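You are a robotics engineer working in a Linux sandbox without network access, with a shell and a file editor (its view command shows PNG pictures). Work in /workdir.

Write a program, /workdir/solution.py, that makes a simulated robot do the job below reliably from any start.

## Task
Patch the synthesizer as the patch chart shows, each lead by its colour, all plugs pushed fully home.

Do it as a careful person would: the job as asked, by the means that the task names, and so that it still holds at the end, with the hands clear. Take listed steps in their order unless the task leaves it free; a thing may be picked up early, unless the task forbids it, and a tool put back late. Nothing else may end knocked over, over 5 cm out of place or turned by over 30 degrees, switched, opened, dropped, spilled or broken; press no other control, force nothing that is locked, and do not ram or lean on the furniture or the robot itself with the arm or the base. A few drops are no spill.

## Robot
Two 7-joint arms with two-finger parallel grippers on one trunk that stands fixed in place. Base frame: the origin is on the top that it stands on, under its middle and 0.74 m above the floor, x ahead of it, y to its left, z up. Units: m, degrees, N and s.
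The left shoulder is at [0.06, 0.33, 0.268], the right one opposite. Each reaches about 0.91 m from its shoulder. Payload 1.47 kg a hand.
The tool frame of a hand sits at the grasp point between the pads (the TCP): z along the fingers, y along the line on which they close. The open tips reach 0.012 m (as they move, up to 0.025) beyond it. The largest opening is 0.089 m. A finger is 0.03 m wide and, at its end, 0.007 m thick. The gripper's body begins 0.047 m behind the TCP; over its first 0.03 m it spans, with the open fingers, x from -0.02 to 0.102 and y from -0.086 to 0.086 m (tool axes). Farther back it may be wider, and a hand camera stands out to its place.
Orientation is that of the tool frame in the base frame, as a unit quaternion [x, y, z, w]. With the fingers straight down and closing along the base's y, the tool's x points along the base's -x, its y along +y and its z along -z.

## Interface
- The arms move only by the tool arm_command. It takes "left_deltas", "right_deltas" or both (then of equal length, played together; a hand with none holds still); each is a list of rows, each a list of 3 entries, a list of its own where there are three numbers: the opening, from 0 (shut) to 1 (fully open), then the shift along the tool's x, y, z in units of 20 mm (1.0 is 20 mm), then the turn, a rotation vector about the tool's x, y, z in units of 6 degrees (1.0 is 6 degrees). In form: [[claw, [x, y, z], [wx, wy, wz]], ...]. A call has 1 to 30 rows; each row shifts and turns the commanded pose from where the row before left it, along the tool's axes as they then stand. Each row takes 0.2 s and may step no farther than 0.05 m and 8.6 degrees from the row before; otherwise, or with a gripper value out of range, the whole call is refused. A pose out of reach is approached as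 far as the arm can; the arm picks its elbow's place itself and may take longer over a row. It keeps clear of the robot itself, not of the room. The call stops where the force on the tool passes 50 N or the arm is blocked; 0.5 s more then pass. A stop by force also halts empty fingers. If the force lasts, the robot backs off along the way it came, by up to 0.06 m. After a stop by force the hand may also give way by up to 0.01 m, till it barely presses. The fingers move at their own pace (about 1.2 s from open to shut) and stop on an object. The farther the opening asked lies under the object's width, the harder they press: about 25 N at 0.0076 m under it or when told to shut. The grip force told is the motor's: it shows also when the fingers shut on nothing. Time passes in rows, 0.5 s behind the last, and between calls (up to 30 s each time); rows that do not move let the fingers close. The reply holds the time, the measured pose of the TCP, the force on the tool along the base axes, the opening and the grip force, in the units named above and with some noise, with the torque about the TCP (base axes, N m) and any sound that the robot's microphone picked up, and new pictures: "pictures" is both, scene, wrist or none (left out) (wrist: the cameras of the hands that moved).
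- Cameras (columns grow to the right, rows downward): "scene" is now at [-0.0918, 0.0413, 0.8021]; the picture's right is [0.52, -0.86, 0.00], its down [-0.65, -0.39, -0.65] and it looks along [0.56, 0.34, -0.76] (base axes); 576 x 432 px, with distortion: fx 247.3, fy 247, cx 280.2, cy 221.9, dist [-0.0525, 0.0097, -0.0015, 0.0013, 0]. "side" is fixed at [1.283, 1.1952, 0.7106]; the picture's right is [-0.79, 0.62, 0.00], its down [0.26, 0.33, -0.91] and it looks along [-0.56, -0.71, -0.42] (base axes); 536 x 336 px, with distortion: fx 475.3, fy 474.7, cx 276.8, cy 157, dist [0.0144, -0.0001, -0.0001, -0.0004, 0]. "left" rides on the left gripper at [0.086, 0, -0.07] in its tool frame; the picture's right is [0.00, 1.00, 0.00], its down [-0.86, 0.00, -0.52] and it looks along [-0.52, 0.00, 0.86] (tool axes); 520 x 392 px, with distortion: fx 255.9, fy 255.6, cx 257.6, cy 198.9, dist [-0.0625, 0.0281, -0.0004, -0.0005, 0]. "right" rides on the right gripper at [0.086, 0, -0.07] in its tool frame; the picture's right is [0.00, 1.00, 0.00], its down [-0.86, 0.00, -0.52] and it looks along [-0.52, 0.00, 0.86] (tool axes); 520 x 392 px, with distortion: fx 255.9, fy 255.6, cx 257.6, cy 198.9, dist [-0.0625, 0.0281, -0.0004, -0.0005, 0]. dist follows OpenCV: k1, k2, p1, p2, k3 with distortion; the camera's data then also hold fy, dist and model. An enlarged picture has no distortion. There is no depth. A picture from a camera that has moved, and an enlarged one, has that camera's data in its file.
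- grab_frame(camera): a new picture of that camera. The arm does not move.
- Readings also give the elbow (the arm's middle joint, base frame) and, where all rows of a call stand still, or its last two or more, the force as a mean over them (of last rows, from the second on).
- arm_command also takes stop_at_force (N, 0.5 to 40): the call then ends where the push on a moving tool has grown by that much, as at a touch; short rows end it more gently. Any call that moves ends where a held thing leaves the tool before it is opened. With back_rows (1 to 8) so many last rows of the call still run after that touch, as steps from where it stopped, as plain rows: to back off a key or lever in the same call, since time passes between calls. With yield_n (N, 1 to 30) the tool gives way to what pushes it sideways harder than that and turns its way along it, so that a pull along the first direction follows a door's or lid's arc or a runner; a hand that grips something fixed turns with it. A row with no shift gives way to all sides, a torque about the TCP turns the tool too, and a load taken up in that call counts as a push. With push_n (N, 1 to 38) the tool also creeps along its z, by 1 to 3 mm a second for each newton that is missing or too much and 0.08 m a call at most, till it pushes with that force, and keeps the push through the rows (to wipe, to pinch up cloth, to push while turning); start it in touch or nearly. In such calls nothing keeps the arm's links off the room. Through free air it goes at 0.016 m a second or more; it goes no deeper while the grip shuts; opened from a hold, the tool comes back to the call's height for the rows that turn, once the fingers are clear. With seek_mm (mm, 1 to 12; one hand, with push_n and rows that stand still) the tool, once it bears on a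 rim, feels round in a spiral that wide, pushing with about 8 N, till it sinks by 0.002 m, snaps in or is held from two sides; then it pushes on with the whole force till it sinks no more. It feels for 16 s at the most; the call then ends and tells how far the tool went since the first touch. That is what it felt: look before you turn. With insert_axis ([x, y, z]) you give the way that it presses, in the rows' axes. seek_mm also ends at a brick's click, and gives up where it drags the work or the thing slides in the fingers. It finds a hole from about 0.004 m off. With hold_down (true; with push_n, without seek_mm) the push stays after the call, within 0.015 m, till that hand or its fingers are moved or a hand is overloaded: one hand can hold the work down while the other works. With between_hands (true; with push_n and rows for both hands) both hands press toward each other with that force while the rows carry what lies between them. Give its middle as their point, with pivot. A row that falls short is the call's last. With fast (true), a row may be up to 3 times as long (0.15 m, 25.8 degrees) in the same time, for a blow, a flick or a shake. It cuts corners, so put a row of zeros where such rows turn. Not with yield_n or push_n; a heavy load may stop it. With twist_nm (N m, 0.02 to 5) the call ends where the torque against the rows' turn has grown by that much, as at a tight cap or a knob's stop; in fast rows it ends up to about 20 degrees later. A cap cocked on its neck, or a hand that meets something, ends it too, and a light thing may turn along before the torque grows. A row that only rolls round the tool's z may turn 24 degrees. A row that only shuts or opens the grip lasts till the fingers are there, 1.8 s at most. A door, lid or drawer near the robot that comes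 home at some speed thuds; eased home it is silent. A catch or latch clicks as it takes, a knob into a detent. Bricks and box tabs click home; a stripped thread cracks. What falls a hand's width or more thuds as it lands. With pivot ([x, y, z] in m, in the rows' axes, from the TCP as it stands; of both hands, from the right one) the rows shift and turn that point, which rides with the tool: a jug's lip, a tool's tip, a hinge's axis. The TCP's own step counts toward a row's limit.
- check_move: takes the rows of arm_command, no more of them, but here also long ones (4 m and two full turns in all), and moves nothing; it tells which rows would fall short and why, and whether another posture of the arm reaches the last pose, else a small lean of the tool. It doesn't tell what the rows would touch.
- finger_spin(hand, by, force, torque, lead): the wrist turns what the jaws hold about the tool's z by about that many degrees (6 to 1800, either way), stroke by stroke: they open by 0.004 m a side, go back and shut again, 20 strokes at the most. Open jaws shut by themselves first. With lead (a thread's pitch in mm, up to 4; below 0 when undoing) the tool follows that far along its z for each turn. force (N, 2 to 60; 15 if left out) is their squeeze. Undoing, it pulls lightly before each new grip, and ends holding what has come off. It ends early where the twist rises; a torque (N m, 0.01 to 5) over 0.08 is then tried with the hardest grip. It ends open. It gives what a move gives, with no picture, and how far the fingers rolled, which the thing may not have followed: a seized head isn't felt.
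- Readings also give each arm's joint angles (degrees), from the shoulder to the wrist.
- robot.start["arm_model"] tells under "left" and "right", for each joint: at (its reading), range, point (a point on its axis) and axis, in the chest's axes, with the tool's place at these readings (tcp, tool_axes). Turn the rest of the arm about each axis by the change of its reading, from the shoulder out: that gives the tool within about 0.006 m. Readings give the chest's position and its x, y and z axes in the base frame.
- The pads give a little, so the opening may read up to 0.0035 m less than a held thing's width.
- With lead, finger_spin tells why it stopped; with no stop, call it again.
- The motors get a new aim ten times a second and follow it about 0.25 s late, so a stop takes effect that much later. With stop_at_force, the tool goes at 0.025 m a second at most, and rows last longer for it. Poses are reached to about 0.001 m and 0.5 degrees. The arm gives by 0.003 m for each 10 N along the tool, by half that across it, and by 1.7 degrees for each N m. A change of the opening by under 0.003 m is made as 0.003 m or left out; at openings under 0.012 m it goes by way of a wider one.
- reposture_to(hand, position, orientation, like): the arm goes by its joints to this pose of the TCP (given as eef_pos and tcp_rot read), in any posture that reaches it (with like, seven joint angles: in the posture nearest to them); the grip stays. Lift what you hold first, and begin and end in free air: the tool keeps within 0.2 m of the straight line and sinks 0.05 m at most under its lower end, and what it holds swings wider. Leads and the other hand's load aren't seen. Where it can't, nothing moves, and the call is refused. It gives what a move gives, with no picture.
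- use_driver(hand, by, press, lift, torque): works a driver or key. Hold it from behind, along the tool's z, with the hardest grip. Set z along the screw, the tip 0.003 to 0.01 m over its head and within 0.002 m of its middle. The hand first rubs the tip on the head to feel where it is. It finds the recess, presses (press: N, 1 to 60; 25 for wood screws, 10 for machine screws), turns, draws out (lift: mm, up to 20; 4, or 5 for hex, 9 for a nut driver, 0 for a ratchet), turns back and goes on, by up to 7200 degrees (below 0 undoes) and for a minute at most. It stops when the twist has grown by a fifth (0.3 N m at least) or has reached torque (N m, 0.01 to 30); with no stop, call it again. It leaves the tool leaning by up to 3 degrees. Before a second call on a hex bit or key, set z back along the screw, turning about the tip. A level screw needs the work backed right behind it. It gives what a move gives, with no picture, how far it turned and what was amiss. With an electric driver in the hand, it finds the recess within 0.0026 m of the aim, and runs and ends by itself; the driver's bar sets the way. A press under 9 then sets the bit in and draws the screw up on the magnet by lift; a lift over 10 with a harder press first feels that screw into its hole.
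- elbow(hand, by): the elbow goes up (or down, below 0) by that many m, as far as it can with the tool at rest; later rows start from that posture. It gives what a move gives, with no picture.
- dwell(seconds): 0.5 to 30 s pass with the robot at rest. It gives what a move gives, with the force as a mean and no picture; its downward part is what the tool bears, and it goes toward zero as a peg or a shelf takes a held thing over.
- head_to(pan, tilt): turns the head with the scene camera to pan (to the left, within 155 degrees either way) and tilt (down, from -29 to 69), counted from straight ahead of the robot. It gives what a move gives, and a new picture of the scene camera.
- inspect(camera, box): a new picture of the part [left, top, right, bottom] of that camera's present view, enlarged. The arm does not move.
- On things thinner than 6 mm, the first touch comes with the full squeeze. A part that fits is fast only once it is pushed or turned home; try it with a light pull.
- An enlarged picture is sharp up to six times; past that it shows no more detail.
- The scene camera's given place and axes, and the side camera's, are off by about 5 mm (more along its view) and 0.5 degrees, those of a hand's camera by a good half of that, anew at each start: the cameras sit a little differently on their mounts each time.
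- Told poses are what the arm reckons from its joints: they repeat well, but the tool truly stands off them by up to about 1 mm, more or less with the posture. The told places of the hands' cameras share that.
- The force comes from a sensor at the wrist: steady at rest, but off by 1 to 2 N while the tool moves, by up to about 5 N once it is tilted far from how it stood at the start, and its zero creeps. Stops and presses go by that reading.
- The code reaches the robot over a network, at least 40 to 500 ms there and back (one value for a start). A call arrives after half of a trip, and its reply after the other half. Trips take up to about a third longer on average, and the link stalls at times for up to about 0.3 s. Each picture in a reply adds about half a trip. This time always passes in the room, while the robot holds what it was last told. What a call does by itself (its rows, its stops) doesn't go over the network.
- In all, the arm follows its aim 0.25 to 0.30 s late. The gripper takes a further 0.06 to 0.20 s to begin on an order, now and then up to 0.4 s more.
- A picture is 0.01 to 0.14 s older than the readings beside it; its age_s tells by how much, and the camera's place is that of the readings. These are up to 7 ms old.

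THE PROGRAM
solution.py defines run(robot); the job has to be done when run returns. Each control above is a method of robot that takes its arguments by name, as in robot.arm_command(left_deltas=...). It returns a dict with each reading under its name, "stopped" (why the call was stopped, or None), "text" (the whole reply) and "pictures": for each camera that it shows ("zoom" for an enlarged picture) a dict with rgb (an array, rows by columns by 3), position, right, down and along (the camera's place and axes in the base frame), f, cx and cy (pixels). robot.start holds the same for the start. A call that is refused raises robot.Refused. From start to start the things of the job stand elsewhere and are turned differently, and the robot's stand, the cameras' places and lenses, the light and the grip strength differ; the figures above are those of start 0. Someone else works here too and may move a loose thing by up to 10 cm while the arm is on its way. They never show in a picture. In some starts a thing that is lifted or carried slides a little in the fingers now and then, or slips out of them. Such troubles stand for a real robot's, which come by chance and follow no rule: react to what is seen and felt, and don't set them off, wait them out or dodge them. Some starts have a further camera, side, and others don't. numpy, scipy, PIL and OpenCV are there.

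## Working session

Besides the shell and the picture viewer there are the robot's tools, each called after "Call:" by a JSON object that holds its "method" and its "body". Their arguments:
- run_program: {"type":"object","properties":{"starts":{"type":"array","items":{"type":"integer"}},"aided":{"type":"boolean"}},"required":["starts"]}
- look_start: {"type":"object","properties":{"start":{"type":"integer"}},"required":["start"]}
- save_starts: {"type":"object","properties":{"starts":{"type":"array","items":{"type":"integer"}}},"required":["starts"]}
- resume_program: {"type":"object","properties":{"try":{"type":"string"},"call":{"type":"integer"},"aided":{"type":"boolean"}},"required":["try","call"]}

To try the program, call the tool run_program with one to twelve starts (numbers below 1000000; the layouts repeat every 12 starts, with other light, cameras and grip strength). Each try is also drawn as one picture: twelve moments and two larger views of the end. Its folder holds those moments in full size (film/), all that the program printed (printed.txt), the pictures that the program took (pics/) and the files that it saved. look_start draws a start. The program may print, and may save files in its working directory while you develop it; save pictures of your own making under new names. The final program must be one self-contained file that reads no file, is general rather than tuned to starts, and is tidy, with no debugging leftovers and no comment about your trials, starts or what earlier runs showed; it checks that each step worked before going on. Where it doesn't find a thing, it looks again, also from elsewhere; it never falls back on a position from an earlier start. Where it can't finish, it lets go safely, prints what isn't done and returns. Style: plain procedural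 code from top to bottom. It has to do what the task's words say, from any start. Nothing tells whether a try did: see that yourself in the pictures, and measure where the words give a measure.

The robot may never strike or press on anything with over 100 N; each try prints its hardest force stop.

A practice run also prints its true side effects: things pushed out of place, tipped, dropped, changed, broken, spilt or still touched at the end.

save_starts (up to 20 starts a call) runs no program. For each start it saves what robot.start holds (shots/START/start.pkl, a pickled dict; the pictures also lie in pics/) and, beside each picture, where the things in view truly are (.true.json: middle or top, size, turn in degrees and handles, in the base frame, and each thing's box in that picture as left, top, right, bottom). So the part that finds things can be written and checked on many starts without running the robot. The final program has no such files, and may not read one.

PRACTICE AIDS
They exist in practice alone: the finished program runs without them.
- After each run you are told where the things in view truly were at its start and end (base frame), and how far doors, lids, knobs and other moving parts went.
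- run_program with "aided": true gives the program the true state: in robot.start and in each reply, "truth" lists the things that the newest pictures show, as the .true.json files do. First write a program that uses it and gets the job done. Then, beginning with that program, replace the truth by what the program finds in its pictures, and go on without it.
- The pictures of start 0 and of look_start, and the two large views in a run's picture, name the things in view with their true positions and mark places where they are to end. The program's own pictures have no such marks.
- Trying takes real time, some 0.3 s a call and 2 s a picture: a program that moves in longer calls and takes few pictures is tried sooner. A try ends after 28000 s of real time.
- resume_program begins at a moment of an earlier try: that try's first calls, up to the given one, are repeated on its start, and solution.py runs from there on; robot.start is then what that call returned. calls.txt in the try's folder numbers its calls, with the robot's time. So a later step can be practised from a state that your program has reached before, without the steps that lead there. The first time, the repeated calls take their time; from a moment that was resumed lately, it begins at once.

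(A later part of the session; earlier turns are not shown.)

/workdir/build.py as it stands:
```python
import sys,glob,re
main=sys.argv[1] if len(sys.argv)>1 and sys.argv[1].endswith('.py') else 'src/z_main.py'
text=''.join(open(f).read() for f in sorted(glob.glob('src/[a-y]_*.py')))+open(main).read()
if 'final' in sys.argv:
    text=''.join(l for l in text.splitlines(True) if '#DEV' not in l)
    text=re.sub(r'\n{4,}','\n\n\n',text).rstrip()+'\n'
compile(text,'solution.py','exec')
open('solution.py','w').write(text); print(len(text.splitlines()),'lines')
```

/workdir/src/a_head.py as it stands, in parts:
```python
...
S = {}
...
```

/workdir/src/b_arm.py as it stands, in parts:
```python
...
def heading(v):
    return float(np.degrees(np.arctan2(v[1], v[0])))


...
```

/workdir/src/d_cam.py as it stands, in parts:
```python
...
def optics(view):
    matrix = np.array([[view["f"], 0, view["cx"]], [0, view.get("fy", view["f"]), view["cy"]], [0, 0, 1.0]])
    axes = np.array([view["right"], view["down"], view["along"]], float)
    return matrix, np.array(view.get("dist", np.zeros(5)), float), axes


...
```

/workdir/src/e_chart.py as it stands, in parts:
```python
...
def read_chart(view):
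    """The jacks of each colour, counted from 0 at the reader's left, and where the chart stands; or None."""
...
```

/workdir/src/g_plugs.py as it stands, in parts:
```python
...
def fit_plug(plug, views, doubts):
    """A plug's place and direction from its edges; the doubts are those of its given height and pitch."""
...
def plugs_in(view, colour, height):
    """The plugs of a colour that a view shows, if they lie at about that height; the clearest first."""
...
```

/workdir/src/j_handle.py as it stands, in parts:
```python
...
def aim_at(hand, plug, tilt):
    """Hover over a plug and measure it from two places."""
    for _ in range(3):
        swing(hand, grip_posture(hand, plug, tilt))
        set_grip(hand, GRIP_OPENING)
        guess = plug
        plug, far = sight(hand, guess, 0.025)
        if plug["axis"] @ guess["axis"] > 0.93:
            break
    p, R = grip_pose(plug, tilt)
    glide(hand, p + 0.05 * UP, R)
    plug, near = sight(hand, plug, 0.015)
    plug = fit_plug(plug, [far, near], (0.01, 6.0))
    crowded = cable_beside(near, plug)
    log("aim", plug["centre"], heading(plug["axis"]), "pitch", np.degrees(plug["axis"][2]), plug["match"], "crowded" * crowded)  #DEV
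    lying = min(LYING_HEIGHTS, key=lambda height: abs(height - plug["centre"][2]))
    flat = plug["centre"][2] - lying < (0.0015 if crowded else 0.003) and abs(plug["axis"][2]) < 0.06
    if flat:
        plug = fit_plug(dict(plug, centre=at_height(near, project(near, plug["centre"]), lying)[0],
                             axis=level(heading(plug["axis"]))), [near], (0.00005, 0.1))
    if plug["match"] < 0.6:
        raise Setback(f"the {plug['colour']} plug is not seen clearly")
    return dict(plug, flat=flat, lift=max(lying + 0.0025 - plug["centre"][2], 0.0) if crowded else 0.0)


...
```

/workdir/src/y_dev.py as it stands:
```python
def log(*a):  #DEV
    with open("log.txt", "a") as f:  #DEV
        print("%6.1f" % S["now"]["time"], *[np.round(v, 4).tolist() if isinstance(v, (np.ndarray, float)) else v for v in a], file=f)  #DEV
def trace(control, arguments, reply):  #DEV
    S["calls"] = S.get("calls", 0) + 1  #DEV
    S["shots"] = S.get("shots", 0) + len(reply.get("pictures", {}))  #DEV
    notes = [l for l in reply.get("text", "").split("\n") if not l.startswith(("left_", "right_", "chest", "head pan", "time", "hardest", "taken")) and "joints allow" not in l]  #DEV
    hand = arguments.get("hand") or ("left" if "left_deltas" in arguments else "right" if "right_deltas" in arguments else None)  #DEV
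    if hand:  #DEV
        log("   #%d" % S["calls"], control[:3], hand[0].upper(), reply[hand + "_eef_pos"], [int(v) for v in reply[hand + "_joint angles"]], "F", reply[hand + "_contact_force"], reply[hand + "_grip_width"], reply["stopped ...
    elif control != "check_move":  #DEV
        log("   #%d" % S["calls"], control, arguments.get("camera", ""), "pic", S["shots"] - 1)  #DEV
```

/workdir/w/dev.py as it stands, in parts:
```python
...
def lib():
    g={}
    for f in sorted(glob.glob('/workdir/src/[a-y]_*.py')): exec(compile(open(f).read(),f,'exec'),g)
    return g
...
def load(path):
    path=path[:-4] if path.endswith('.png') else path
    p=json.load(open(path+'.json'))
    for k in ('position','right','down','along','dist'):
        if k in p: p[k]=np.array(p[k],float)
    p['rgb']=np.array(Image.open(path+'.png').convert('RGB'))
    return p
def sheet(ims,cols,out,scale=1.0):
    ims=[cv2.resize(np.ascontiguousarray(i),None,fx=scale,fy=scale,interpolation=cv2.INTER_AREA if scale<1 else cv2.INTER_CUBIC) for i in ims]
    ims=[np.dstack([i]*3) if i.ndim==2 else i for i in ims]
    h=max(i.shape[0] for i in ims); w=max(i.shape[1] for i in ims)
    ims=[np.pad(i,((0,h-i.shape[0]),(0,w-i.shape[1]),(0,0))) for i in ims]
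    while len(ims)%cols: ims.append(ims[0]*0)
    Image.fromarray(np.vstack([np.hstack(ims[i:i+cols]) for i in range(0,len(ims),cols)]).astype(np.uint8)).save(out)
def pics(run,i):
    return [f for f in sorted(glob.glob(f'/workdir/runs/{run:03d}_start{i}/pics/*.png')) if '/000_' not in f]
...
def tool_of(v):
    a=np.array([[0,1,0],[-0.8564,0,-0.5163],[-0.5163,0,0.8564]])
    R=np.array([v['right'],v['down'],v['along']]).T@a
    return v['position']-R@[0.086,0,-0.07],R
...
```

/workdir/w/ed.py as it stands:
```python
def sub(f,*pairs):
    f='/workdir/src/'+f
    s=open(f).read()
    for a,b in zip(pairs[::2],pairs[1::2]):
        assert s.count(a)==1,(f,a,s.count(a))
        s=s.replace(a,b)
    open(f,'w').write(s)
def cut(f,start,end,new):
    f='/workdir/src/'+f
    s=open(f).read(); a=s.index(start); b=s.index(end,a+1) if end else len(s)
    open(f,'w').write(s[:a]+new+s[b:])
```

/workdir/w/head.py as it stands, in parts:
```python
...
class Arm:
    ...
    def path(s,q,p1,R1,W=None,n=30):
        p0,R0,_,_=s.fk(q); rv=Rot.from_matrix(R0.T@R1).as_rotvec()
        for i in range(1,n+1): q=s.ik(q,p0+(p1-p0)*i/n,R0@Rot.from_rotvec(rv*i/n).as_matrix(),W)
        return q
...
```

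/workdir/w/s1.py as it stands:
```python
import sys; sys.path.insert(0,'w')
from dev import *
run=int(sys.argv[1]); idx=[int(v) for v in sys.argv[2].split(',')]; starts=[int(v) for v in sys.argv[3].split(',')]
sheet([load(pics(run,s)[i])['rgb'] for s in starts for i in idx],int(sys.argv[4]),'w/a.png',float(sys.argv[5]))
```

```bash
cd /workdir && python3 - <<'E'
import sys; sys.path.insert(0,'w')
from ed import sub,cut
sub('j_handle.py','"crowded" * crowded','"crowded" * bool(crowded)')
sub('y_dev.py','''    hand = arguments.get("hand")''','''    if reply.get("truth") and "panel" in S and control == "grab_frame":  #DEV
        with open("truth.txt", "a") as f:  #DEV
            print(S["calls"], [(t["name"].split()[0], *t["centre"]) for t in reply["truth"] if "plug" in t["name"]], file=f)  #DEV
    hand = arguments.get("hand")''')
E
python3 build.py; cut -c1-220 runs/012_start120/log.txt | grep -v "#"
```

```text
1329 lines
   0.0 swing left 0.4931
   4.0 swing right 0.4084
   7.9 swing left 0.4046
   9.6 chart 0.411 [0.1117, -0.2011, 0.267] [2.01, 0.01, 6.01, 9.99, 8.0, 1.02, 5.0, 7.0, 4.01, 3.01, 9.0, 10.99]
   9.6 swing left 0.4081
  14.2 swing left 0.0284
  16.6 finger 0.8623
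  16.6 finger 0.9352
  16.6 offset left [-0.0003, -0.0025, 0.0045]
  17.6 swing right 0.0391
  20.0 finger 0.9394
  20.0 finger 0.9053
  20.0 offset right [0.0016, -0.0017, 0.0028]
  21.0 swing left 0.028
  24.1 swing right 0.0387
  27.8 case [14.0, 13.0, 1.0, -0.124, 0.037]
  27.8 swing left 0.0561
  30.2 swing left 0.0565
  32.2 panel [0.4515, -0.1254, 0.0007, 0.5689] [(1, -0.1, -0.1), (2, -0.1, -0.0), (3, -0.1, 0.0), (4, 0.0, 0.0), (6, 0.4, 0.1), (7, 0.2, -0.1), (8, 0.0, -0.1), (9, 0.1, -0.0), (10, 0.0, 0.0), (11, -0.1, 0.0), (12, -0.1, 
  32.2 panel [0.4516, -0.1254, 0.0007, 0.5762] [(1, -0.3, -0.0), (2, 0.0, -0.0), (3, 0.0, -0.0), (4, 0.0, -0.0), (6, 0.3, -0.0), (7, -0.0, -0.0), (8, -0.0, 0.0), (9, -0.0, 0.0), (10, -0.0, 0.0), (11, -0.0, 0.0), (12, -0.
  32.2 case [14.0, 13.0, 1.0, -0.126, 0.031]
  32.2 loose red [(0.691, 0.048, 109, 3.5), (0.679, 0.015, 109, 3.5)]
  32.2 loose orange [(0.609, -0.238, 103, 3.4), (0.615, -0.204, 103, 3.4)]
  32.2 loose yellow [(-0.006, 0.15, 90, 3.2), (-0.005, 0.184, 91, 3.2)]
  32.2 loose green [(0.317, 0.108, 91, 3.5), (0.316, 0.072, 93, 3.5)]
  32.2 loose blue [(0.317, 0.148, 92, 3.5), (0.318, 0.184, 92, 3.5)]
  32.2 loose purple [(-0.006, 0.075, 91, 3.5), (-0.006, 0.111, 91, 3.5)]
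  32.2 JOB green left 7 0.0 -1.0 [0.5204, 0.1917, 0.013]
  32.2 spot 0.21 0.11 0.0087
  32.2 swing left 0.056
```

Call:
{"method": "run_program", "body": {"starts": [120,124], "aided": true}}

```text
start 120: the program ran to its end; ended at 370 s after 322 calls; force stops 0; side effects: none; picture: runs/013_start120/film.png
truly, at the start (base frame, m): red patch lead middle [0.441, 0.655, 0.003]; red patch plug middle [0.497, 0.558, 0.007], turned -8.0 degrees; red patch plug middle [0.464, 0.545, 0.007], turned -150.0 degrees; yellow patch lead middle [0.617, -0.027, 0.015]; yellow patch plug middle [0.638, -0.137, 0.019], turned -7.0 degrees; yellow patch plug middle [0.602, -0.138, 0.019], turned -167.0 degrees; blue patch lead middle [0.612, 0.293, 0.015]; blue patch plug middle [0.632, 0.183, 0.019], turned -14.0 degrees; blue patch plug middle [0.596, 0.182, 0.019], turned -145.0 degrees; green patch lead middle [0.536, 0.292, 0.015]; green patch plug middle [0.557, 0.181, 0.019], turned -13.0 degrees; green patch plug middle [0.521, 0.18, 0.019], turned -160.0 degrees; orange patch lead middle [0.2, 0.58, 0.003]; orange patch plug middle [0.239, 0.475, 0.007], turned 2.0 degrees; purple patch lead middle [0.542, -0.028, 0.015]; purple patch plug middle [0.563, -0.139, 0.019], turned -7.0 degrees
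truly, at the end (base frame, m): red patch lead middle [0.441, 0.655, 0.003]; red patch plug middle [0.497, 0.558, 0.007], turned -8.0 degrees; red patch plug middle [0.464, 0.545, 0.007], turned -150.0 degrees; yellow patch lead middle [0.617, -0.027, 0.015]; yellow patch plug middle [0.637, -0.138, 0.019], turned -142.0 degrees; yellow patch plug middle [0.601, -0.138, 0.019], turned -169.0 degrees; blue patch lead middle [0.618, 0.299, 0.015]; blue patch plug middle [0.623, 0.191, 0.019], turned 171.0 degrees; blue patch plug middle [0.608, 0.185, 0.019], turned -173.0 degrees; green patch lead middle [0.556, 0.077, 0.037]; green patch plug middle [0.454, 0.045, 0.048], turned 92.0 degrees; green patch plug middle [0.452, 0.113, 0.048], turned 91.0 degrees; orange patch lead middle [0.2, 0.58, 0.003]; orange patch plug middle [0.239, 0.475, 0.007], turned 2.0 degrees; orange patch plug middle [0.204, 0.468, 0.007], turned -157.0 degrees; purple patch lead middle [0.657, 0.267, 0.014]
the plug does not enter jack 8
the green plug cannot be put in as it is held
the purple plug cannot be put in as it is held
[5, 7]

start 124: the program ran to its end; ended at 241 s after 205 calls; force stops 0; side effects: none; picture: runs/013_start124/film.png
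truly, at the start (base frame, m): red patch lead middle [0.525, 0.478, 0.003]; red patch plug middle [0.49, 0.372, 0.007], turned -56.0 degrees; red patch plug middle [0.458, 0.388, 0.007], turned 161.0 degrees; yellow patch lead middle [0.614, -0.194, 0.015]; yellow patch plug middle [0.637, -0.304, 0.019], turned -6.0 degrees; yellow patch plug middle [0.601, -0.306, 0.019], turned -166.0 degrees; blue patch lead middle [0.601, 0.126, 0.015]; blue patch plug middle [0.624, 0.016, 0.019], turned -13.0 degrees; blue patch plug middle [0.588, 0.014, 0.019], turned -144.0 degrees; green patch lead middle [0.526, 0.123, 0.015]; green patch plug middle [0.549, 0.012, 0.019], turned -12.0 degrees; green patch plug middle [0.513, 0.011, 0.019], turned -159.0 degrees; orange patch lead middle [0.371, 0.464, 0.003]; orange patch plug middle [0.341, 0.356, 0.007], turned -34.0 degrees; orange patch plug middle [0.308, 0.371, 0.007], turned 167.0 degrees; purple patch lead middle [0.539, -0.197, 0.015]
truly, at the end (base frame, m): red patch lead middle [0.525, 0.478, 0.003]; red patch plug middle [0.49, 0.372, 0.007], turned -56.0 degrees; red patch plug middle [0.458, 0.388, 0.007], turned 161.0 degrees; yellow patch lead middle [0.613, -0.194, 0.015]; yellow patch plug middle [0.637, -0.304, 0.019], turned -29.0 degrees; yellow patch plug middle [0.601, -0.306, 0.019], turned -149.0 degrees; blue patch lead middle [0.604, 0.126, 0.015]; blue patch plug middle [0.624, 0.015, 0.019], turned -21.0 degrees; blue patch plug middle [0.595, 0.014, 0.019], turned -170.0 degrees; green patch lead middle [0.627, 0.042, 0.014]; green patch plug middle [0.705, -0.063, 0.007], turned -157.0 degrees; green patch plug middle [0.535, -0.05, 0.02], turned 127.0 degrees; orange patch lead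 middle [0.371, 0.464, 0.003]; orange patch plug middle [0.341, 0.356, 0.007], turned -34.0 degrees; orange patch plug middle [0.308, 0.371, 0.007], turned 167.0 degrees; purple patch lead middle [0.539, -0.197, 0.015]
the plug does not enter jack 8
the plug does not enter jack 8
the green plug sits badly in the fingers
[]
```

```bash
cd /workdir; sed -n '/JOB/,$p' runs/013_start120/log.txt | cut -c1-170 | head -120
```

```text
  31.9 JOB green left 7 0.0 -1.0 [0.5205, 0.1923, 0.013]
  31.9 spot 0.21 0.11 0.008
  31.9 swing left 0.0558
  36.9    #28 rep L [0.4853, 0.1945, 0.1477] [47, 1, -29, 129, 1, 49, 109] F [-0.1, 0.0, 0.3] 0.0889  
  38.7    #29 arm L [0.4853, 0.1947, 0.1478] [47, 1, -29, 129, 1, 49, 109] F [-0.1, 0.0, 0.3] 0.0273  
  38.7    #30 grab_frame left pic 13
  38.7    #31 inspect left pic 14
  40.1    #32 arm L [0.5207, 0.1956, 0.0837] [43, 15, -27, 125, 10, 41, 98] F [0.5, -0.1, 0.1] 0.0273  
  40.1    #33 grab_frame left pic 15
  40.1    #34 inspect left pic 16
  40.1 aim [0.5199, 0.1912, 0.016] 90.2415 pitch -5.2128 0.963 
  41.6    #35 arm L [0.5192, 0.1954, 0.0653] [42, 17, -26, 125, 13, 38, 96] F [-0.1, -0.1, 0.1] 0.0273  
  42.4    #36 arm L [0.5199, 0.1952, 0.0653] [43, 18, -26, 125, 12, 38, 97] F [0.1, 0.0, 0.3] 0.0273  
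  43.4    #37 arm L [0.5199, 0.1962, 0.0653] [42, 18, -26, 125, 13, 38, 96] F [-0.2, -0.3, 0.4] 0.0273  
  45.2    #38 arm L [0.5206, 0.1956, 0.0372] [41, 22, -24, 125, 16, 35, 95] F [-0.8, -0.3, 3.1] 0.0268  
  46.9    #39 arm L [0.5201, 0.1955, 0.0373] [41, 21, -25, 126, 16, 34, 95] F [-0.4, 0.4, 3.2] 0.014  
  46.9    #40 inspect left pic 17
  46.9 held [-3.7011, 0.4987, 21.0826] [-5.2796, 2.4084] 0.7407 1.703
  55.0    #41 arm L [0.5196, 0.1956, 0.2185] [44, 2, -28, 115, 1, 61, 105] F [0.1, 0.0, -0.1] 0.014  
  55.0 swing left 0.0523
  57.6    #42 rep L [0.5197, 0.1957, 0.4602] [43, 8, -31, 69, 4, 103, 13] F [0.6, 0.2, -0.2] 0.014  
  57.6 swing left 0.0498
  58.8    #43 rep L [0.5635, 0.1344, 0.44] [48, 25, -45, 53, 19, 107, 12] F [0.1, 0.3, -1.1] 0.014  
  60.9    #44 dwell  pic 17
  63.6    #45 arm L [0.5634, 0.1348, 0.2605] [61, 17, -46, 95, 12, 72, 13] F [0.3, 0.0, 0.2] 0.014  
  65.4    #46 arm L [0.5637, 0.1342, 0.1546] [58, 22, -41, 106, 18, 57, 9] F [0.0, 0.3, -0.1] 0.014  
  65.4 swing left 0.0592
  66.7    #47 rep L [0.5088, 0.1148, 0.1544] [47, 9, -22, 119, 3, 49, 24] F [-0.1, 0.3, 0.3] 0.014  
  66.7    #48 grab_frame left pic 18
  66.7 panel [0.4527, -0.1253, -0.0003, 0.7108] [(1, 0.0, 0.0), (2, 0.2, 0.0), (3, 0.0, 0.0), (4, -0.1, 0.0), (5, -0.0, 0.0), (6, -0.2, -0.0), (8, 0.1, -0.0), (9, -0.2, 0
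  71.0    #49 arm L [0.5115, 0.1138, 0.0685] [45, 19, -19, 123, 8, 36, 20] F [-0.1, -0.2, 0.1] 0.014  
  71.9    #50 arm L [0.511, 0.1141, 0.0667] [45, 19, -19, 123, 8, 37, 20] F [-0.2, 0.2, 0.2] 0.014  
  72.7    #51 arm L [0.511, 0.1142, 0.068] [45, 19, -19, 123, 8, 37, 20] F [0.0, 0.1, 0.1] 0.014  
  72.7    #52 grab_frame left pic 19
  72.7 panel [0.4532, -0.1256, -0.0003, 0.6959] [(3, 0.1, 0.0), (4, -0.0, 0.0), (5, -0.1, 0.0), (7, -0.0, 0.0), (9, 0.0, -0.0), (10, -0.1, -0.0), (11, 0.1, -0.0)]
  72.7    #53 inspect left pic 20
  72.7 free [-4.1397, 1.5536, 20.2421] [-5.6116, 2.0899] 0.9259
  72.7 held [-4.7749, 1.5914, 20.7575] [-5.558, 2.5274] 0.8889 0.8711
  74.0    #54 arm L [0.5039, 0.1145, 0.0675] [46, 17, -20, 125, 7, 35, 21] F [0.0, -0.1, 0.2] 0.014  
  74.0 before [0.5036, 0.1146, 0.0672] [0.0003, -0.0001, 0.0003] [0.0944, 0.3246, 0.1251]
  76.1    #55 arm L [0.4969, 0.1139, 0.0684] [46, 16, -20, 126, 7, 35, 22] F [0.8, -0.6, 0.2] 0.014 stopped in row 8 (left hand): the force on the tool changed by as much
  76.1 HOLE 7 left -0.0 0.0 depth 2.7065 [-0.6538, -6.7065, 1.2466] [0.8, -0.5, 0.0]
  77.2    #56 arm L [0.5035, 0.1143, 0.0665] [46, 18, -19, 125, 7, 35, 21] F [0.0, 0.0, 0.2] 0.014  
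  78.1    #57 arm L [0.5121, 0.1151, 0.067] [44, 19, -19, 123, 8, 36, 20] F [-0.2, -0.3, 0.0] 0.014  
  79.0    #58 arm L [0.5134, 0.1149, 0.0675] [44, 19, -19, 123, 8, 36, 20] F [0.1, 0.0, 0.3] 0.014  
  79.8    #59 arm L [0.512, 0.1154, 0.0671] [44, 19, -19, 123, 8, 36, 20] F [-0.2, 0.1, 0.1] 0.014  
  79.8    #60 grab_frame left pic 21
  79.8 panel [0.4533, -0.1255, -0.0002, 0.6871] [(3, 0.1, 0.0), (4, 0.0, 0.0), (5, -0.0, 0.0), (7, -0.1, 0.0), (9, 0.1, -0.0), (10, 0.0, -0.0), (11, -0.0, -0.0)]
  79.8    #61 inspect left pic 22
  79.8 free [-3.1919, 1.3486, 19.4502] [-5.305, 1.8991] 0.9259
  79.8 held [-3.9745, 1.3927, 20.1198] [-5.419, 2.4658] 0.9259 0.8122
  81.0    #62 arm L [0.5032, 0.1135, 0.0685] [45, 18, -19, 124, 7, 37, 21] F [0.1, -0.1, 0.3] 0.014  
  81.9    #63 arm L [0.5032, 0.1147, 0.069] [45, 17, -19, 125, 8, 36, 21] F [0.2, 0.1, 0.3] 0.014  
  82.7    #64 arm L [0.5029, 0.1147, 0.0675] [45, 17, -19, 125, 8, 35, 21] F [0.1, -0.1, 0.2] 0.014  
  82.7 before [0.503, 0.1145, 0.0681] [-0.0001, 0.0002, -0.0006] [-0.1254, 0.1567, -0.2324]
  84.7    #65 arm L [0.4971, 0.114, 0.0679] [46, 16, -19, 126, 7, 35, 22] F [0.6, -0.8, 0.2] 0.014 stopped in row 7 (left hand): the force on the tool changed by as much 
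  84.7 HOLE 7 left -0.0 0.0015 depth 1.9533 [-0.4779, -5.9533, -0.197] [0.5, -0.7, 0.0]
  85.8    #66 arm L [0.5036, 0.1146, 0.0674] [45, 17, -19, 125, 8, 35, 21] F [-0.1, -0.2, 0.2] 0.014  
  86.7    #67 arm L [0.512, 0.1156, 0.0671] [44, 19, -19, 123, 8, 36, 20] F [0.1, 0.2, 0.3] 0.014  
  87.6    #68 arm L [0.512, 0.1143, 0.0671] [44, 19, -19, 123, 8, 36, 20] F [0.1, 0.2, 0.3] 0.014  
  87.6    #69 grab_frame left pic 23
  87.6 panel [0.4532, -0.1254, -0.0003, 0.6743] [(3, 0.2, 0.0), (4, -0.1, 0.0), (5, -0.1, 0.0), (7, -0.0, -0.3), (9, -0.0, 0.0), (10, 0.0, 0.0), (11, 0.0, 0.0)]
  87.6    #70 inspect left pic 24
  87.6 free [-3.3356, 1.0493, 19.5249] [-5.8167, 1.5601] 0.8519
  87.6 held [-3.955, 1.0768, 20.0276] [-5.8114, 2.2157] 0.8519 1.5449
  88.9    #71 arm L [0.5025, 0.1141, 0.0647] [45, 18, -19, 124, 7, 36, 22] F [0.3, 0.0, 0.4] 0.014  
  89.7    #72 arm L [0.5029, 0.1142, 0.0646] [44, 18, -18, 124, 8, 36, 20] F [0.1, -0.2, 0.3] 0.014  
  89.7 before [0.503, 0.1142, 0.0648] [-0.0001, -0.0, -0.0002] [-0.2461, -0.0521, 0.2111]
  91.7    #73 arm L [0.4979, 0.114, 0.0663] [45, 17, -18, 126, 8, 35, 21] F [0.5, 0.1, 0.3] 0.014 stopped in row 7 (left hand): the force on the tool changed by as much a
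  91.7 HOLE 7 left -0.0 -0.0015 depth 1.145 [-0.1866, -5.145, 1.4585] [0.4, 0.3, 0.0]
  92.7    #74 arm L [0.5029, 0.1143, 0.0636] [44, 18, -18, 125, 8, 35, 20] F [-0.2, -0.1, 0.3] 0.014  
  93.6    #75 arm L [0.5118, 0.1145, 0.0662] [44, 19, -18, 122, 8, 37, 20] F [0.5, 0.2, -0.1] 0.014  
  94.4    #76 arm L [0.5121, 0.1149, 0.0672] [44, 19, -18, 123, 8, 36, 20] F [-0.1, -0.1, 0.2] 0.014  
  95.3    #77 arm L [0.5123, 0.1136, 0.0661] [44, 19, -18, 122, 8, 37, 20] F [-0.1, 0.0, 0.1] 0.014  
  95.3    #78 grab_frame left pic 25
  95.3 panel [0.4535, -0.1256, -0.0004, 0.6937] [(3, 0.1, 0.0), (4, 0.0, 0.1), (5, -0.1, 0.1), (7, -0.2, -0.2), (9, -0.0, 0.1), (10, -0.1, 0.1), (11, 0.1, -0.2)]
  95.3    #79 inspect left pic 26
  95.3 free [-3.5825, 1.2755, 19.701] [-5.5201, 1.9528] 0.9259
  95.3 held [-3.8956, 1.294, 19.9569] [-5.4868, 2.159] 0.9259 0.7802
  96.5    #80 arm L [0.5032, 0.1147, 0.0693] [45, 17, -19, 124, 7, 37, 21] F [0.2, -0.1, -0.1] 0.014  
  96.5 before [0.5032, 0.1144, 0.0692] [-0.0, 0.0003, 0.0001] [0.2143, -0.1057, 0.1248]
  98.4    #81 arm L [0.4981, 0.1136, 0.0699] [45, 17, -19, 125, 7, 36, 22] F [0.5, -0.2, -0.2] 0.014 stopped in row 7 (left hand): the force on the tool changed by as muc
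  98.4 HOLE 7 left -0.0 0.003 depth 1.1264 [-0.7016, -5.1264, 0.7111] [0.3, -0.1, -0.1]
  99.4    #82 arm L [0.5033, 0.1151, 0.0688] [44, 17, -18, 124, 7, 37, 21] F [0.2, -0.2, 0.1] 0.014  
 100.3    #83 arm L [0.5117, 0.1147, 0.0667] [44, 19, -18, 123, 8, 36, 20] F [0.3, -0.2, 0.0] 0.014  
 101.1    #84 arm L [0.5122, 0.1148, 0.0667] [44, 19, -18, 122, 8, 37, 20] F [0.2, 0.0, 0.2] 0.014  
 101.1    #85 grab_frame left pic 27
 101.1 panel [0.4533, -0.1257, -0.0001, 0.703] [(3, -0.1, -0.0), (4, -0.0, -0.0), (5, 0.0, -0.0), (7, 0.1, 0.0), (9, -0.1, 0.0), (10, -0.0, 0.0), (11, 0.0, 0.0)]
 101.1    #86 inspect left pic 28
 101.1 free [-3.8067, 1.8062, 20.0028] [-5.5868, 2.0835] 0.9259
 101.1 held [-3.8112, 1.8027, 19.9828] [-5.5727, 2.0792] 0.9259 0.8112
 102.3    #87 arm L [0.5033, 0.1146, 0.0633] [44, 18, -18, 124, 8, 35, 21] F [0.4, 0.0, 0.3] 0.014  
 102.3 before [0.503, 0.1148, 0.0635] [0.0003, -0.0002, -0.0002] [-0.2337, -0.0287, -0.4472]
 104.2    #88 arm L [0.4986, 0.1146, 0.0646] [44, 17, -18, 125, 8, 35, 21] F [0.5, -0.4, 0.5] 0.014 stopped in row 6 (left hand): the force on the tool changed by as much
 104.2 HOLE 7 left -0.0 -0.003 depth 0.3646 [-0.098, -4.3646, 1.1073] [0.1, -0.4, 0.2]
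 105.2    #89 arm L [0.5033, 0.1148, 0.063] [44, 18, -18, 124, 8, 35, 21] F [-0.1, -0.2, 0.0] 0.014  
 105.2 SETBACK the plug does not enter jack 8
 106.1    #90 arm L [0.5325, 0.1147, 0.0625] [41, 22, -17, 118, 9, 38, 19] F [-0.2, 0.1, -0.4] 0.014  
 107.3    #91 arm L [0.5327, 0.115, 0.1203] [42, 16, -19, 116, 6, 46, 21] F [0.1, -0.2, 0.0] 0.014  
 108.1    #92 arm L [0.5335, 0.1148, 0.0905] [41, 19, -18, 117, 8, 41, 20] F [-0.1, 0.1, 0.2] 0.014  
 110.7    #93 arm L [0.5321, 0.1156, 0.0416] [40, 25, -16, 119, 10, 35, 18] F [0.1, 0.0, 0.2] 0.014  
 112.3    #94 arm L [0.5321, 0.1152, 0.0416] [40, 25, -16, 119, 10, 35, 18] F [-0.1, 0.1, 0.4] 0.0213  
 113.6    #95 arm L [0.5306, 0.1155, 0.0713] [41, 21, -17, 119, 8, 39, 19] F [0.0, -0.3, 0.3] 0.0213  
 114.8    #96 arm L [0.5306, 0.1155, 0.1697] [42, 11, -18, 113, 3, 53, 23] F [-0.1, -0.2, -0.1] 0.0213  
 114.8 swing left 0.0488
 116.6    #97 rep L [0.4195, 0.4606, 0.2995] [46, -35, -51, 122, -27, 81, 4] F [-0.2, -0.3, -0.2] 0.0213  
 116.6    #98 grab_frame scene pic 29
 116.6    #99 inspect scene pic 30
 116.6 case [14.0, 13.0, 1.0, -0.126, 0.031]
 116.6    #100 inspect scene pic 31
 116.6    #101 inspect scene pic 32
 116.6    #102 grab_frame left pic 33
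 116.6    #103 grab_frame right pic 34
 116.6 loose red [(0.691, 0.048, 109, 3.5), (0.68, 0.015, 110, 3.5)]
 116.6 loose orange [(0.616, -0.204, 102, 3.3), (0.61, -0.238, -73, 2.7)]
 116.6 loose yellow [(-0.005, 0.148, 91, 3.2), (-0.005, 0.182, 91, 3.2)]
 116.6 loose green [(0.24, 0.081, 17, 3.5), (0.181, 0.173, 51, 3.5)]
 116.6 loose blue [(0.318, 0.147, 92, 3.5), (0.318, 0.182, 93, 3.5)]
 116.6 loose purple [(-0.005, 0.073, 90, 3.5), (-0.005, 0.109, 91, 3.5)]
 116.6 JOB green left 7 0.0 -1.0 [0.5312, 0.1156, 0.013]
```

```bash
cd /workdir && ls runs/013_start120/pics | head -8; python3 w/s1.py 13 14,16,17,19,20,28 120 3 1
```

```text
000_left.json
000_left.png
000_right.json
000_right.png
000_scene.json
000_scene.png
000_side.json
000_side.png
```

View /workdir/w/a.png

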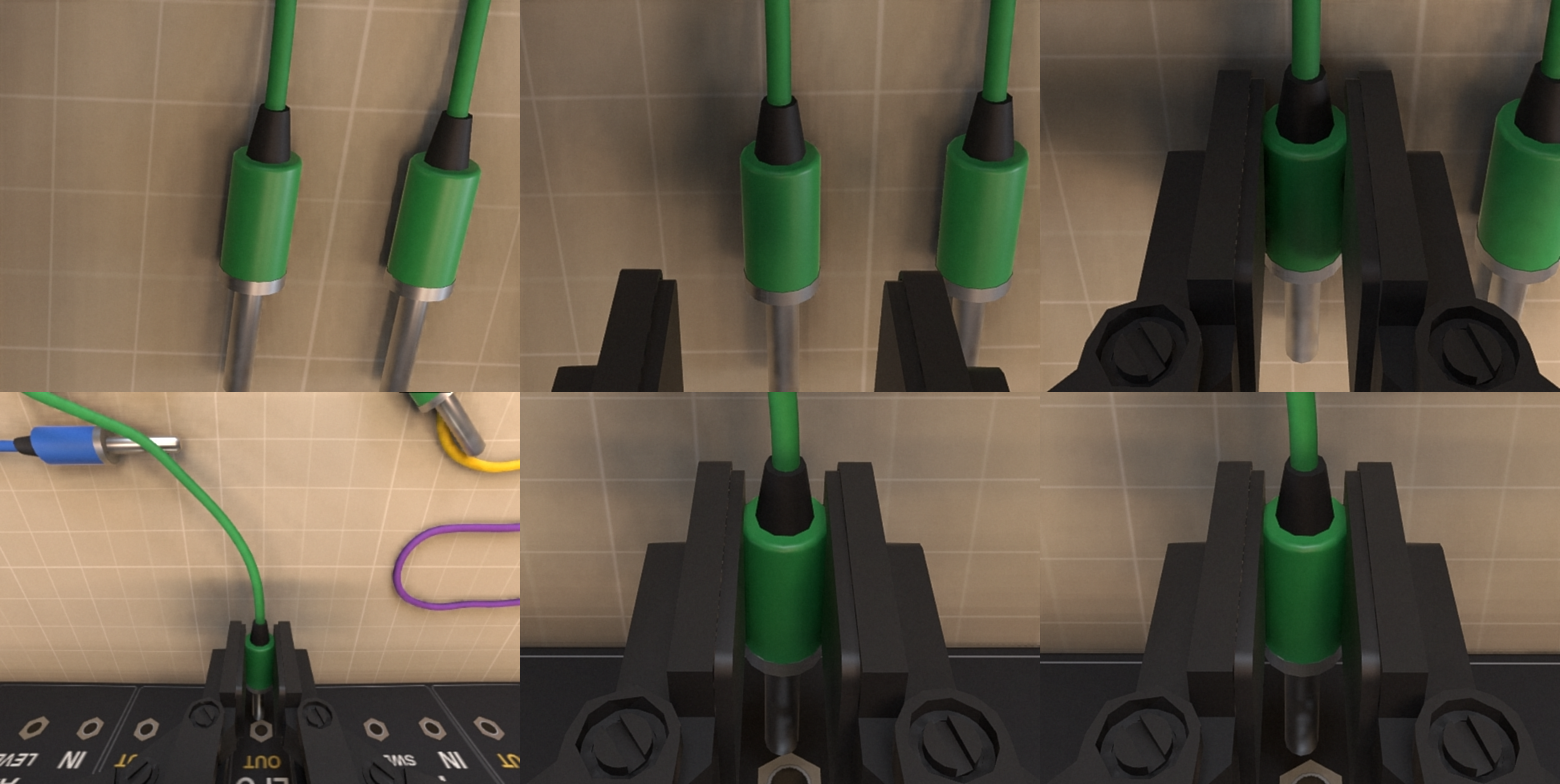

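```bash
cd /workdir && grep -E "offset|finger|aim|held|free|HOLE|PUSHED|SEAT|BRACE|JOB|spot|SETB|loose green" runs/013_start120/log.txt | cut -c1-150 | tail -n +20; echo; grep -E "offset|finger|aim|held|free|HOLE|PUSHED|SEAT|BRACE|JOB|spot|SETB|loose green" runs/013_start124/log.txt | cut -c1-150
```

```text
  91.7 HOLE 7 left -0.0 -0.0015 depth 1.145 [-0.1866, -5.145, 1.4585] [0.4, 0.3, 0.0]
  95.3 free [-3.5825, 1.2755, 19.701] [-5.5201, 1.9528] 0.9259
  95.3 held [-3.8956, 1.294, 19.9569] [-5.4868, 2.159] 0.9259 0.7802
  98.4 HOLE 7 left -0.0 0.003 depth 1.1264 [-0.7016, -5.1264, 0.7111] [0.3, -0.1, -0.1]
 101.1 free [-3.8067, 1.8062, 20.0028] [-5.5868, 2.0835] 0.9259
 101.1 held [-3.8112, 1.8027, 19.9828] [-5.5727, 2.0792] 0.9259 0.8112
 104.2 HOLE 7 left -0.0 -0.003 depth 0.3646 [-0.098, -4.3646, 1.1073] [0.1, -0.4, 0.2]
 105.2 SETBACK the plug does not enter jack 8
 116.6 loose green [(0.24, 0.081, 17, 3.5), (0.181, 0.173, 51, 3.5)]
 116.6 JOB green left 7 0.0 -1.0 [0.5312, 0.1156, 0.013]
 116.6 spot 0.21 0.11 0.0089
 123.3 aim [0.5284, 0.1153, 0.0174] 17.4361 pitch 3.4333 1.0 
 129.9 held [-1.6831, 0.8179, 19.8911] [-5.0605, -4.8752] 0.7037 1.5554
 155.4 free [-1.514, 1.2695, 19.5473] [-6.3633, -5.6114] 0.8519
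 155.4 held [-1.9323, 1.2914, 19.8681] [-6.2367, -5.2626] 0.8519 1.3339
 159.3 HOLE 7 left -0.0 0.0 depth 6.155 [-1.2989, -10.155, 0.7543] [-0.2, -2.0, 0.7]
 169.4 BRACE -0.03 [0.1876, -0.1257, 0.0795] [0.1, 3.1, -1.2]
 191.4 PUSHED True -1.9063 21.8891
 202.1 SEAT 7 [0.4366, -2.3252, 0.0088] 1.0
 208.5 loose green [(0.28, 0.173, -71, 3.5)]
 208.5 JOB green left 5 0.0 0.0 [0.6226, 0.1565, 0.013]
 215.2 aim [0.6189, 0.1566, 0.0183] -68.6129 pitch -12.6999 1.0 
 220.8 held [-4.6819, 0.4006, 19.2694] [3.1152, 12.1772] 0.9259 2.0274
 226.3 SETBACK the green plug cannot be put in as it is held
 237.1 loose green [(0.288, 0.206, -110, 3.5)]
 237.1 JOB green left 5 0.0 0.0 [0.6555, 0.1646, 0.013]
 244.5 aim [0.6536, 0.1641, 0.017] -111.0055 pitch -0.3582 1.0 
 251.1 held [-3.3303, 0.1449, 20.1116] [4.4905, -0.0577] 0.7407 1.3585
 266.9 free [-0.3006, 0.5385, 16.5904] [0.5552, -2.4186] 0.5926
 266.9 held [-4.5061, 0.3054, 20.1325] [0.2951, 0.4628] 0.6667 2.0649
 271.7 HOLE 5 left -0.0 0.0 depth 0.0898 [-0.9249, -4.0898, 1.1356] [0.5, -0.9, 1.6]
 276.1 free [-9.7352, 0.4457, 23.8598] [0.3906, 4.1696] 0.7778
 276.1 held [-5.3204, 0.6809, 20.2244] [0.0843, 0.601] 0.6296 2.3247
 282.4 HOLE 5 left -0.0 0.0015 depth 8.5393 [-1.1363, -12.5393, 0.454] [1.0, -0.1, 0.0]
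 292.5 BRACE -0.03 [0.1199, -0.1254, 0.0801] [-0.1, 3.2, -1.5]
 307.7 PUSHED True 0.9912 11.0914
 317.0 SEAT 5 [-0.1638, -0.767, 0.0072] 1.0
 323.5 JOB purple left 11 0.0 -1.0 [0.5259, -0.1301, 0.013]
 323.5 spot 0.33 0.085 0.0048
 332.4 aim [0.5255, -0.1287, 0.0161] 90.3302 pitch -5.2537 0.9815 
 339.0 held [1.8997, 0.0822, 16.6602] [-6.5181, -1.4586] 0.6667 1.5108
 358.8 SETBACK the purple plug cannot be put in as it is held

  14.7 finger 0.9433
  14.7 finger 0.9311
  14.7 offset left [0.0003, -0.0035, 0.0018]
  18.1 finger 0.9227
  18.1 finger 0.9355
  18.1 offset right [-0.0016, -0.0014, 0.0005]
  31.8 loose green [(0.318, 0.108, 91, 3.5), (0.317, 0.072, 92, 3.5)]
  31.8 JOB green left 7 0.0 -1.0 [0.513, 0.0236, 0.013]
  31.8 spot 0.21 0.11 0.0114
  42.7 aim [0.5114, 0.0232, 0.0183] 92.1842 pitch -1.4341 1.0 
  47.7 held [-3.4943, -0.1741, 20.0132] [-4.7107, -0.319] 0.8148 1.0887
  75.5 free [-3.9173, 0.894, 20.1484] [-4.4333, -0.0993] 0.8519
  75.5 held [-3.8004, 0.885, 20.0199] [-4.3901, -0.1965] 0.8889 1.0897
  80.5 HOLE 7 left -0.0 0.0 depth 1.4716 [-0.6346, -5.4716, 1.6217] [0.1, -0.6, 0.2]
  84.3 free [-4.6128, 0.321, 20.7104] [-4.4257, -0.056] 0.8519
  84.3 held [-4.0281, 0.288, 20.1706] [-4.3036, -0.4411] 0.8519 1.0933
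  88.6 HOLE 7 left -0.0 0.0015 depth 1.9034 [-0.2539, -5.9034, 0.1199] [0.4, -0.2, 0.0]
  92.4 free [-4.0414, 0.4118, 20.2101] [-4.1893, -0.0363] 0.8889
  92.4 held [-3.9676, 0.4071, 20.1369] [-4.2213, -0.1794] 0.8889 1.0339
  97.3 HOLE 7 left -0.0 -0.0015 depth 0.1552 [-0.2274, -4.1552, 0.9984] [0.3, -0.4, 0.8]
  99.3 free [-4.4147, 0.8204, 20.4535] [-4.3741, 0.1143] 0.8148
  99.3 held [-4.1547, 0.8233, 20.1858] [-4.3399, -0.1464] 0.8519 1.089
 104.4 HOLE 7 left -0.0 0.003 depth 1.018 [-0.5829, -5.018, -0.742] [0.1, -0.1, -0.2]
 106.6 free [-3.2944, 0.4838, 19.5101] [-4.3294, -0.229] 0.8889
 106.6 held [-3.92, 0.517, 20.0494] [-4.4836, 0.1142] 0.8519 1.0357
 109.8 HOLE 7 left -0.0 -0.003 depth -0.827 [0.1908, -3.173, 0.2984] [0.6, -0.2, 0.0]
 110.7 SETBACK the plug does not enter jack 8
 124.3 loose green [(0.236, 0.078, 7, 3.5), (0.166, 0.197, 78, 3.4)]
 124.3 JOB green right 7 0.0 -1.0 [0.5223, -0.0575, 0.013]
 124.3 spot 0.21 0.11 0.0121
 134.2 aim [0.522, -0.0573, 0.0171] 9.2576 pitch -1.9554 1.0 
 141.0 held [-4.1791, 0.7891, 20.0935] [-0.66, -0.0355] 0.8148 1.6256
 168.0 free [-5.1107, 0.7198, 20.8436] [-0.3665, 0.3767] 0.9259
 168.0 held [-4.6037, 0.7126, 20.3946] [-0.3781, 0.0013] 0.9259 1.1968
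 173.0 HOLE 7 right 0.0 0.0 depth -0.2256 [0.3101, -3.7744, 0.3903] [0.1, -0.4, 0.5]
 176.7 free [-4.8305, 1.0665, 20.4589] [-0.2779, 0.3755] 0.9259
 176.7 held [-4.7425, 1.0656, 20.3805] [-0.2401, 0.2964] 0.9259 1.2491
 180.3 HOLE 7 right 0.0 0.0015 depth 1.4804 [-0.2202, -5.4804, 0.5817] [0.7, 0.1, 0.7]
 182.3 free [-4.1527, 0.6261, 20.0029] [-0.5926, 0.2653] 0.9259
 182.3 held [-4.4149, 0.6306, 20.242] [-0.6562, 0.422] 0.9259 1.1471
 185.4 HOLE 7 right 0.0 -0.0015 depth -1.5497 [-0.2338, -2.4503, 0.621] [0.3, -0.4, 0.7]
 188.3 free [-4.4703, 0.6851, 20.1149] [-0.5285, 0.4141] 0.9259
 188.3 held [-4.5422, 0.6864, 20.1812] [-0.5146, 0.4627] 0.9259 1.1997
 191.6 HOLE 7 right 0.0 0.003 depth 1.8924 [-0.4924, -5.8924, -0.4062] [-0.1, -0.6, -0.3]
 195.4 free [-4.7305, 0.7995, 20.2876] [-0.3032, 0.4364] 0.9259
 195.4 held [-4.6649, 0.7989, 20.2238] [-0.3121, 0.4031] 0.9259 2.9271
 199.6 HOLE 7 right 0.0 -0.003 depth -1.1125 [-0.3159, -2.8875, -0.219] [1.1, 0.2, -0.4]
 200.5 SETBACK the plug does not enter jack 8
 212.1 loose green [(0.248, 0.073, 38, 3.5), (0.234, 0.244, 118, 3.4)]
 212.1 JOB green left 7 0.0 -1.0 [0.5166, -0.045, 0.013]
 212.1 spot 0.21 0.11 0.011
 221.4 aim [0.5131, -0.0452, 0.0192] 40.0328 pitch 5.8644 1.0 
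 227.4 held [-4.9715, 0.5714, 20.5003] [-3.9504, -5.8311] 0.5926 1.3234
 227.4 SETBACK the green plug sits badly in the fingers
 239.7 loose green [(0.25, 0.102, 41, 3.5), (0.234, 0.246, 112, 3.4)]
```

```bash
cd /workdir && cat > w/t23.py <<'E'
import sys; sys.path.insert(0,'w')
from dev import *
g=lib(); g['log']=lambda *a: print(a); globals().update(g)
P=pics(13,120); print(P[:8]); S['chart']=read_chart(load(P[1]))[1]
v=load(P[2]); p,R=tool_of(v); print(p,R); 
off=np.array([-0.0003,-0.0025,0.0045])
for o in (off,off*0):
  V=[load(P[j]) for j in (14,16)]
  for v in V: v['position']=v['position']+optics(v)[2].T@o
  f=min(plugs_in(V[1],'green',0.019),key=lambda f:f['centre'][0])
  for vs in (V,V[:1],V[1:]):
    k=fit_plug(f,vs,(0.01,6)); print(k['centre'],heading(k['axis']),np.degrees(k['axis'][2]),k['match'],(k['misses']*1e3).round(2))
sheet([load(P[2])['rgb'],load(P[3])['rgb']],2,'w/a.png',1.5)
E
python3 w/t23.py
```

```text
['/workdir/runs/013_start120/pics/005_left.png', '/workdir/runs/013_start120/pics/006_zoom.png', '/workdir/runs/013_start120/pics/011_zoom.png', '/workdir/runs/013_start120/pics/015_zoom.png', '/workdir/runs/013_start120/pics/021_scene.png', '/workdir/runs/013_start120/pics/022_zoom.png', '/workdir/runs/013_start120/pics/024_left.png', '/workdir/runs/013_start120/pics/026_scene.png']
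('chart', np.float64(0.41100000000000037), array([ 0.1113, -0.2009,  0.267 ]), [0.0, 2.0, 9.99, 6.0, 8.0, 1.02, 5.01, 7.0, 4.0, 3.0, 10.99, 8.99])
[0.6397 0.3597 0.1602] [[ 1.     -0.0032 -0.0001]
 [-0.0032 -1.      0.004 ]
 [-0.0001 -0.004  -1.    ]]
[0.5202 0.1913 0.0159] 90.23246274292633 -5.027040336767229 0.9629629629629629 [ 0.03  0.   -0.06 -0.09 -0.11 -0.17 -0.19  0.05 -0.02  0.07  0.06  0.04  0.12  0.03 -0.08 -0.11 -0.06 -0.03 -0.05  0.22  0.28  0.37  0.38  0.4   0.01 -0.04 -0.07 -0.02 -0.02  0.   -0.    0.01  0.03  0.03 -0.11 -0.06
 -0.14 -0.19 -0.22 -0.34 -0.42  0.49  0.5   0.51  0.6   0.71 -0.06  0.01 -0.08 -0.04 -0.23  0.23  0.26  0.28]
[0.52   0.1921 0.0173] 90.45532213063731 -2.0232760520326525 1.0 [ 0.07  0.08  0.04  0.03  0.04  0.    0.01  0.07  0.01  0.09  0.07 -0.    0.08 -0.02 -0.07 -0.05  0.03  0.05  0.02  0.05  0.04  0.07  0.08  0.07  0.15  0.14  0.14]
[0.5201 0.1936 0.0181] 90.87879255436646 -0.649384128823212 1.0 [ 0.05  0.03  0.04  0.01  0.   -0.01 -0.02  0.01  0.04  0.04  0.05  0.02 -0.02 -0.03 -0.03 -0.02 -0.02  0.02  0.05 -0.06  0.06  0.01  0.1   0.01  0.05  0.04  0.01]
[0.5205 0.1916 0.0211] 90.27961720961295 -4.9345181100204485 0.9629629629629629 [ 0.03  0.01 -0.06 -0.09 -0.11 -0.17 -0.19  0.04  0.04  0.07  0.06  0.04  0.13  0.04 -0.07 -0.1  -0.05 -0.03 -0.05  0.22  0.27  0.37  0.38  0.41  0.   -0.04 -0.08 -0.01 -0.01  0.01  0.    0.02  0.03  0.03 -0.11 -0.06
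 -0.13 -0.18 -0.21 -0.33 -0.41  0.49  0.51  0.52  0.61  0.71 -0.07  0.01 -0.08 -0.04 -0.23  0.22  0.25  0.27]
[0.5203 0.1922 0.0224] 90.46221176053594 -2.1580768340498357 1.0 [ 0.08  0.09  0.04  0.03  0.04 -0.    0.    0.06  0.05  0.08  0.06 -0.01  0.07 -0.02 -0.06 -0.04  0.03  0.05  0.02  0.04  0.04  0.08  0.09  0.08  0.15  0.14  0.15]
[0.5204 0.1938 0.0232] 90.8798376178417 -0.6680657216156914 1.0 [ 0.06  0.02  0.04  0.01  0.   -0.01 -0.02  0.    0.04  0.04  0.05  0.02 -0.03 -0.03 -0.03 -0.01 -0.02  0.02  0.05 -0.05  0.07  0.01  0.1   0.01  0.06  0.04  0.01]
```

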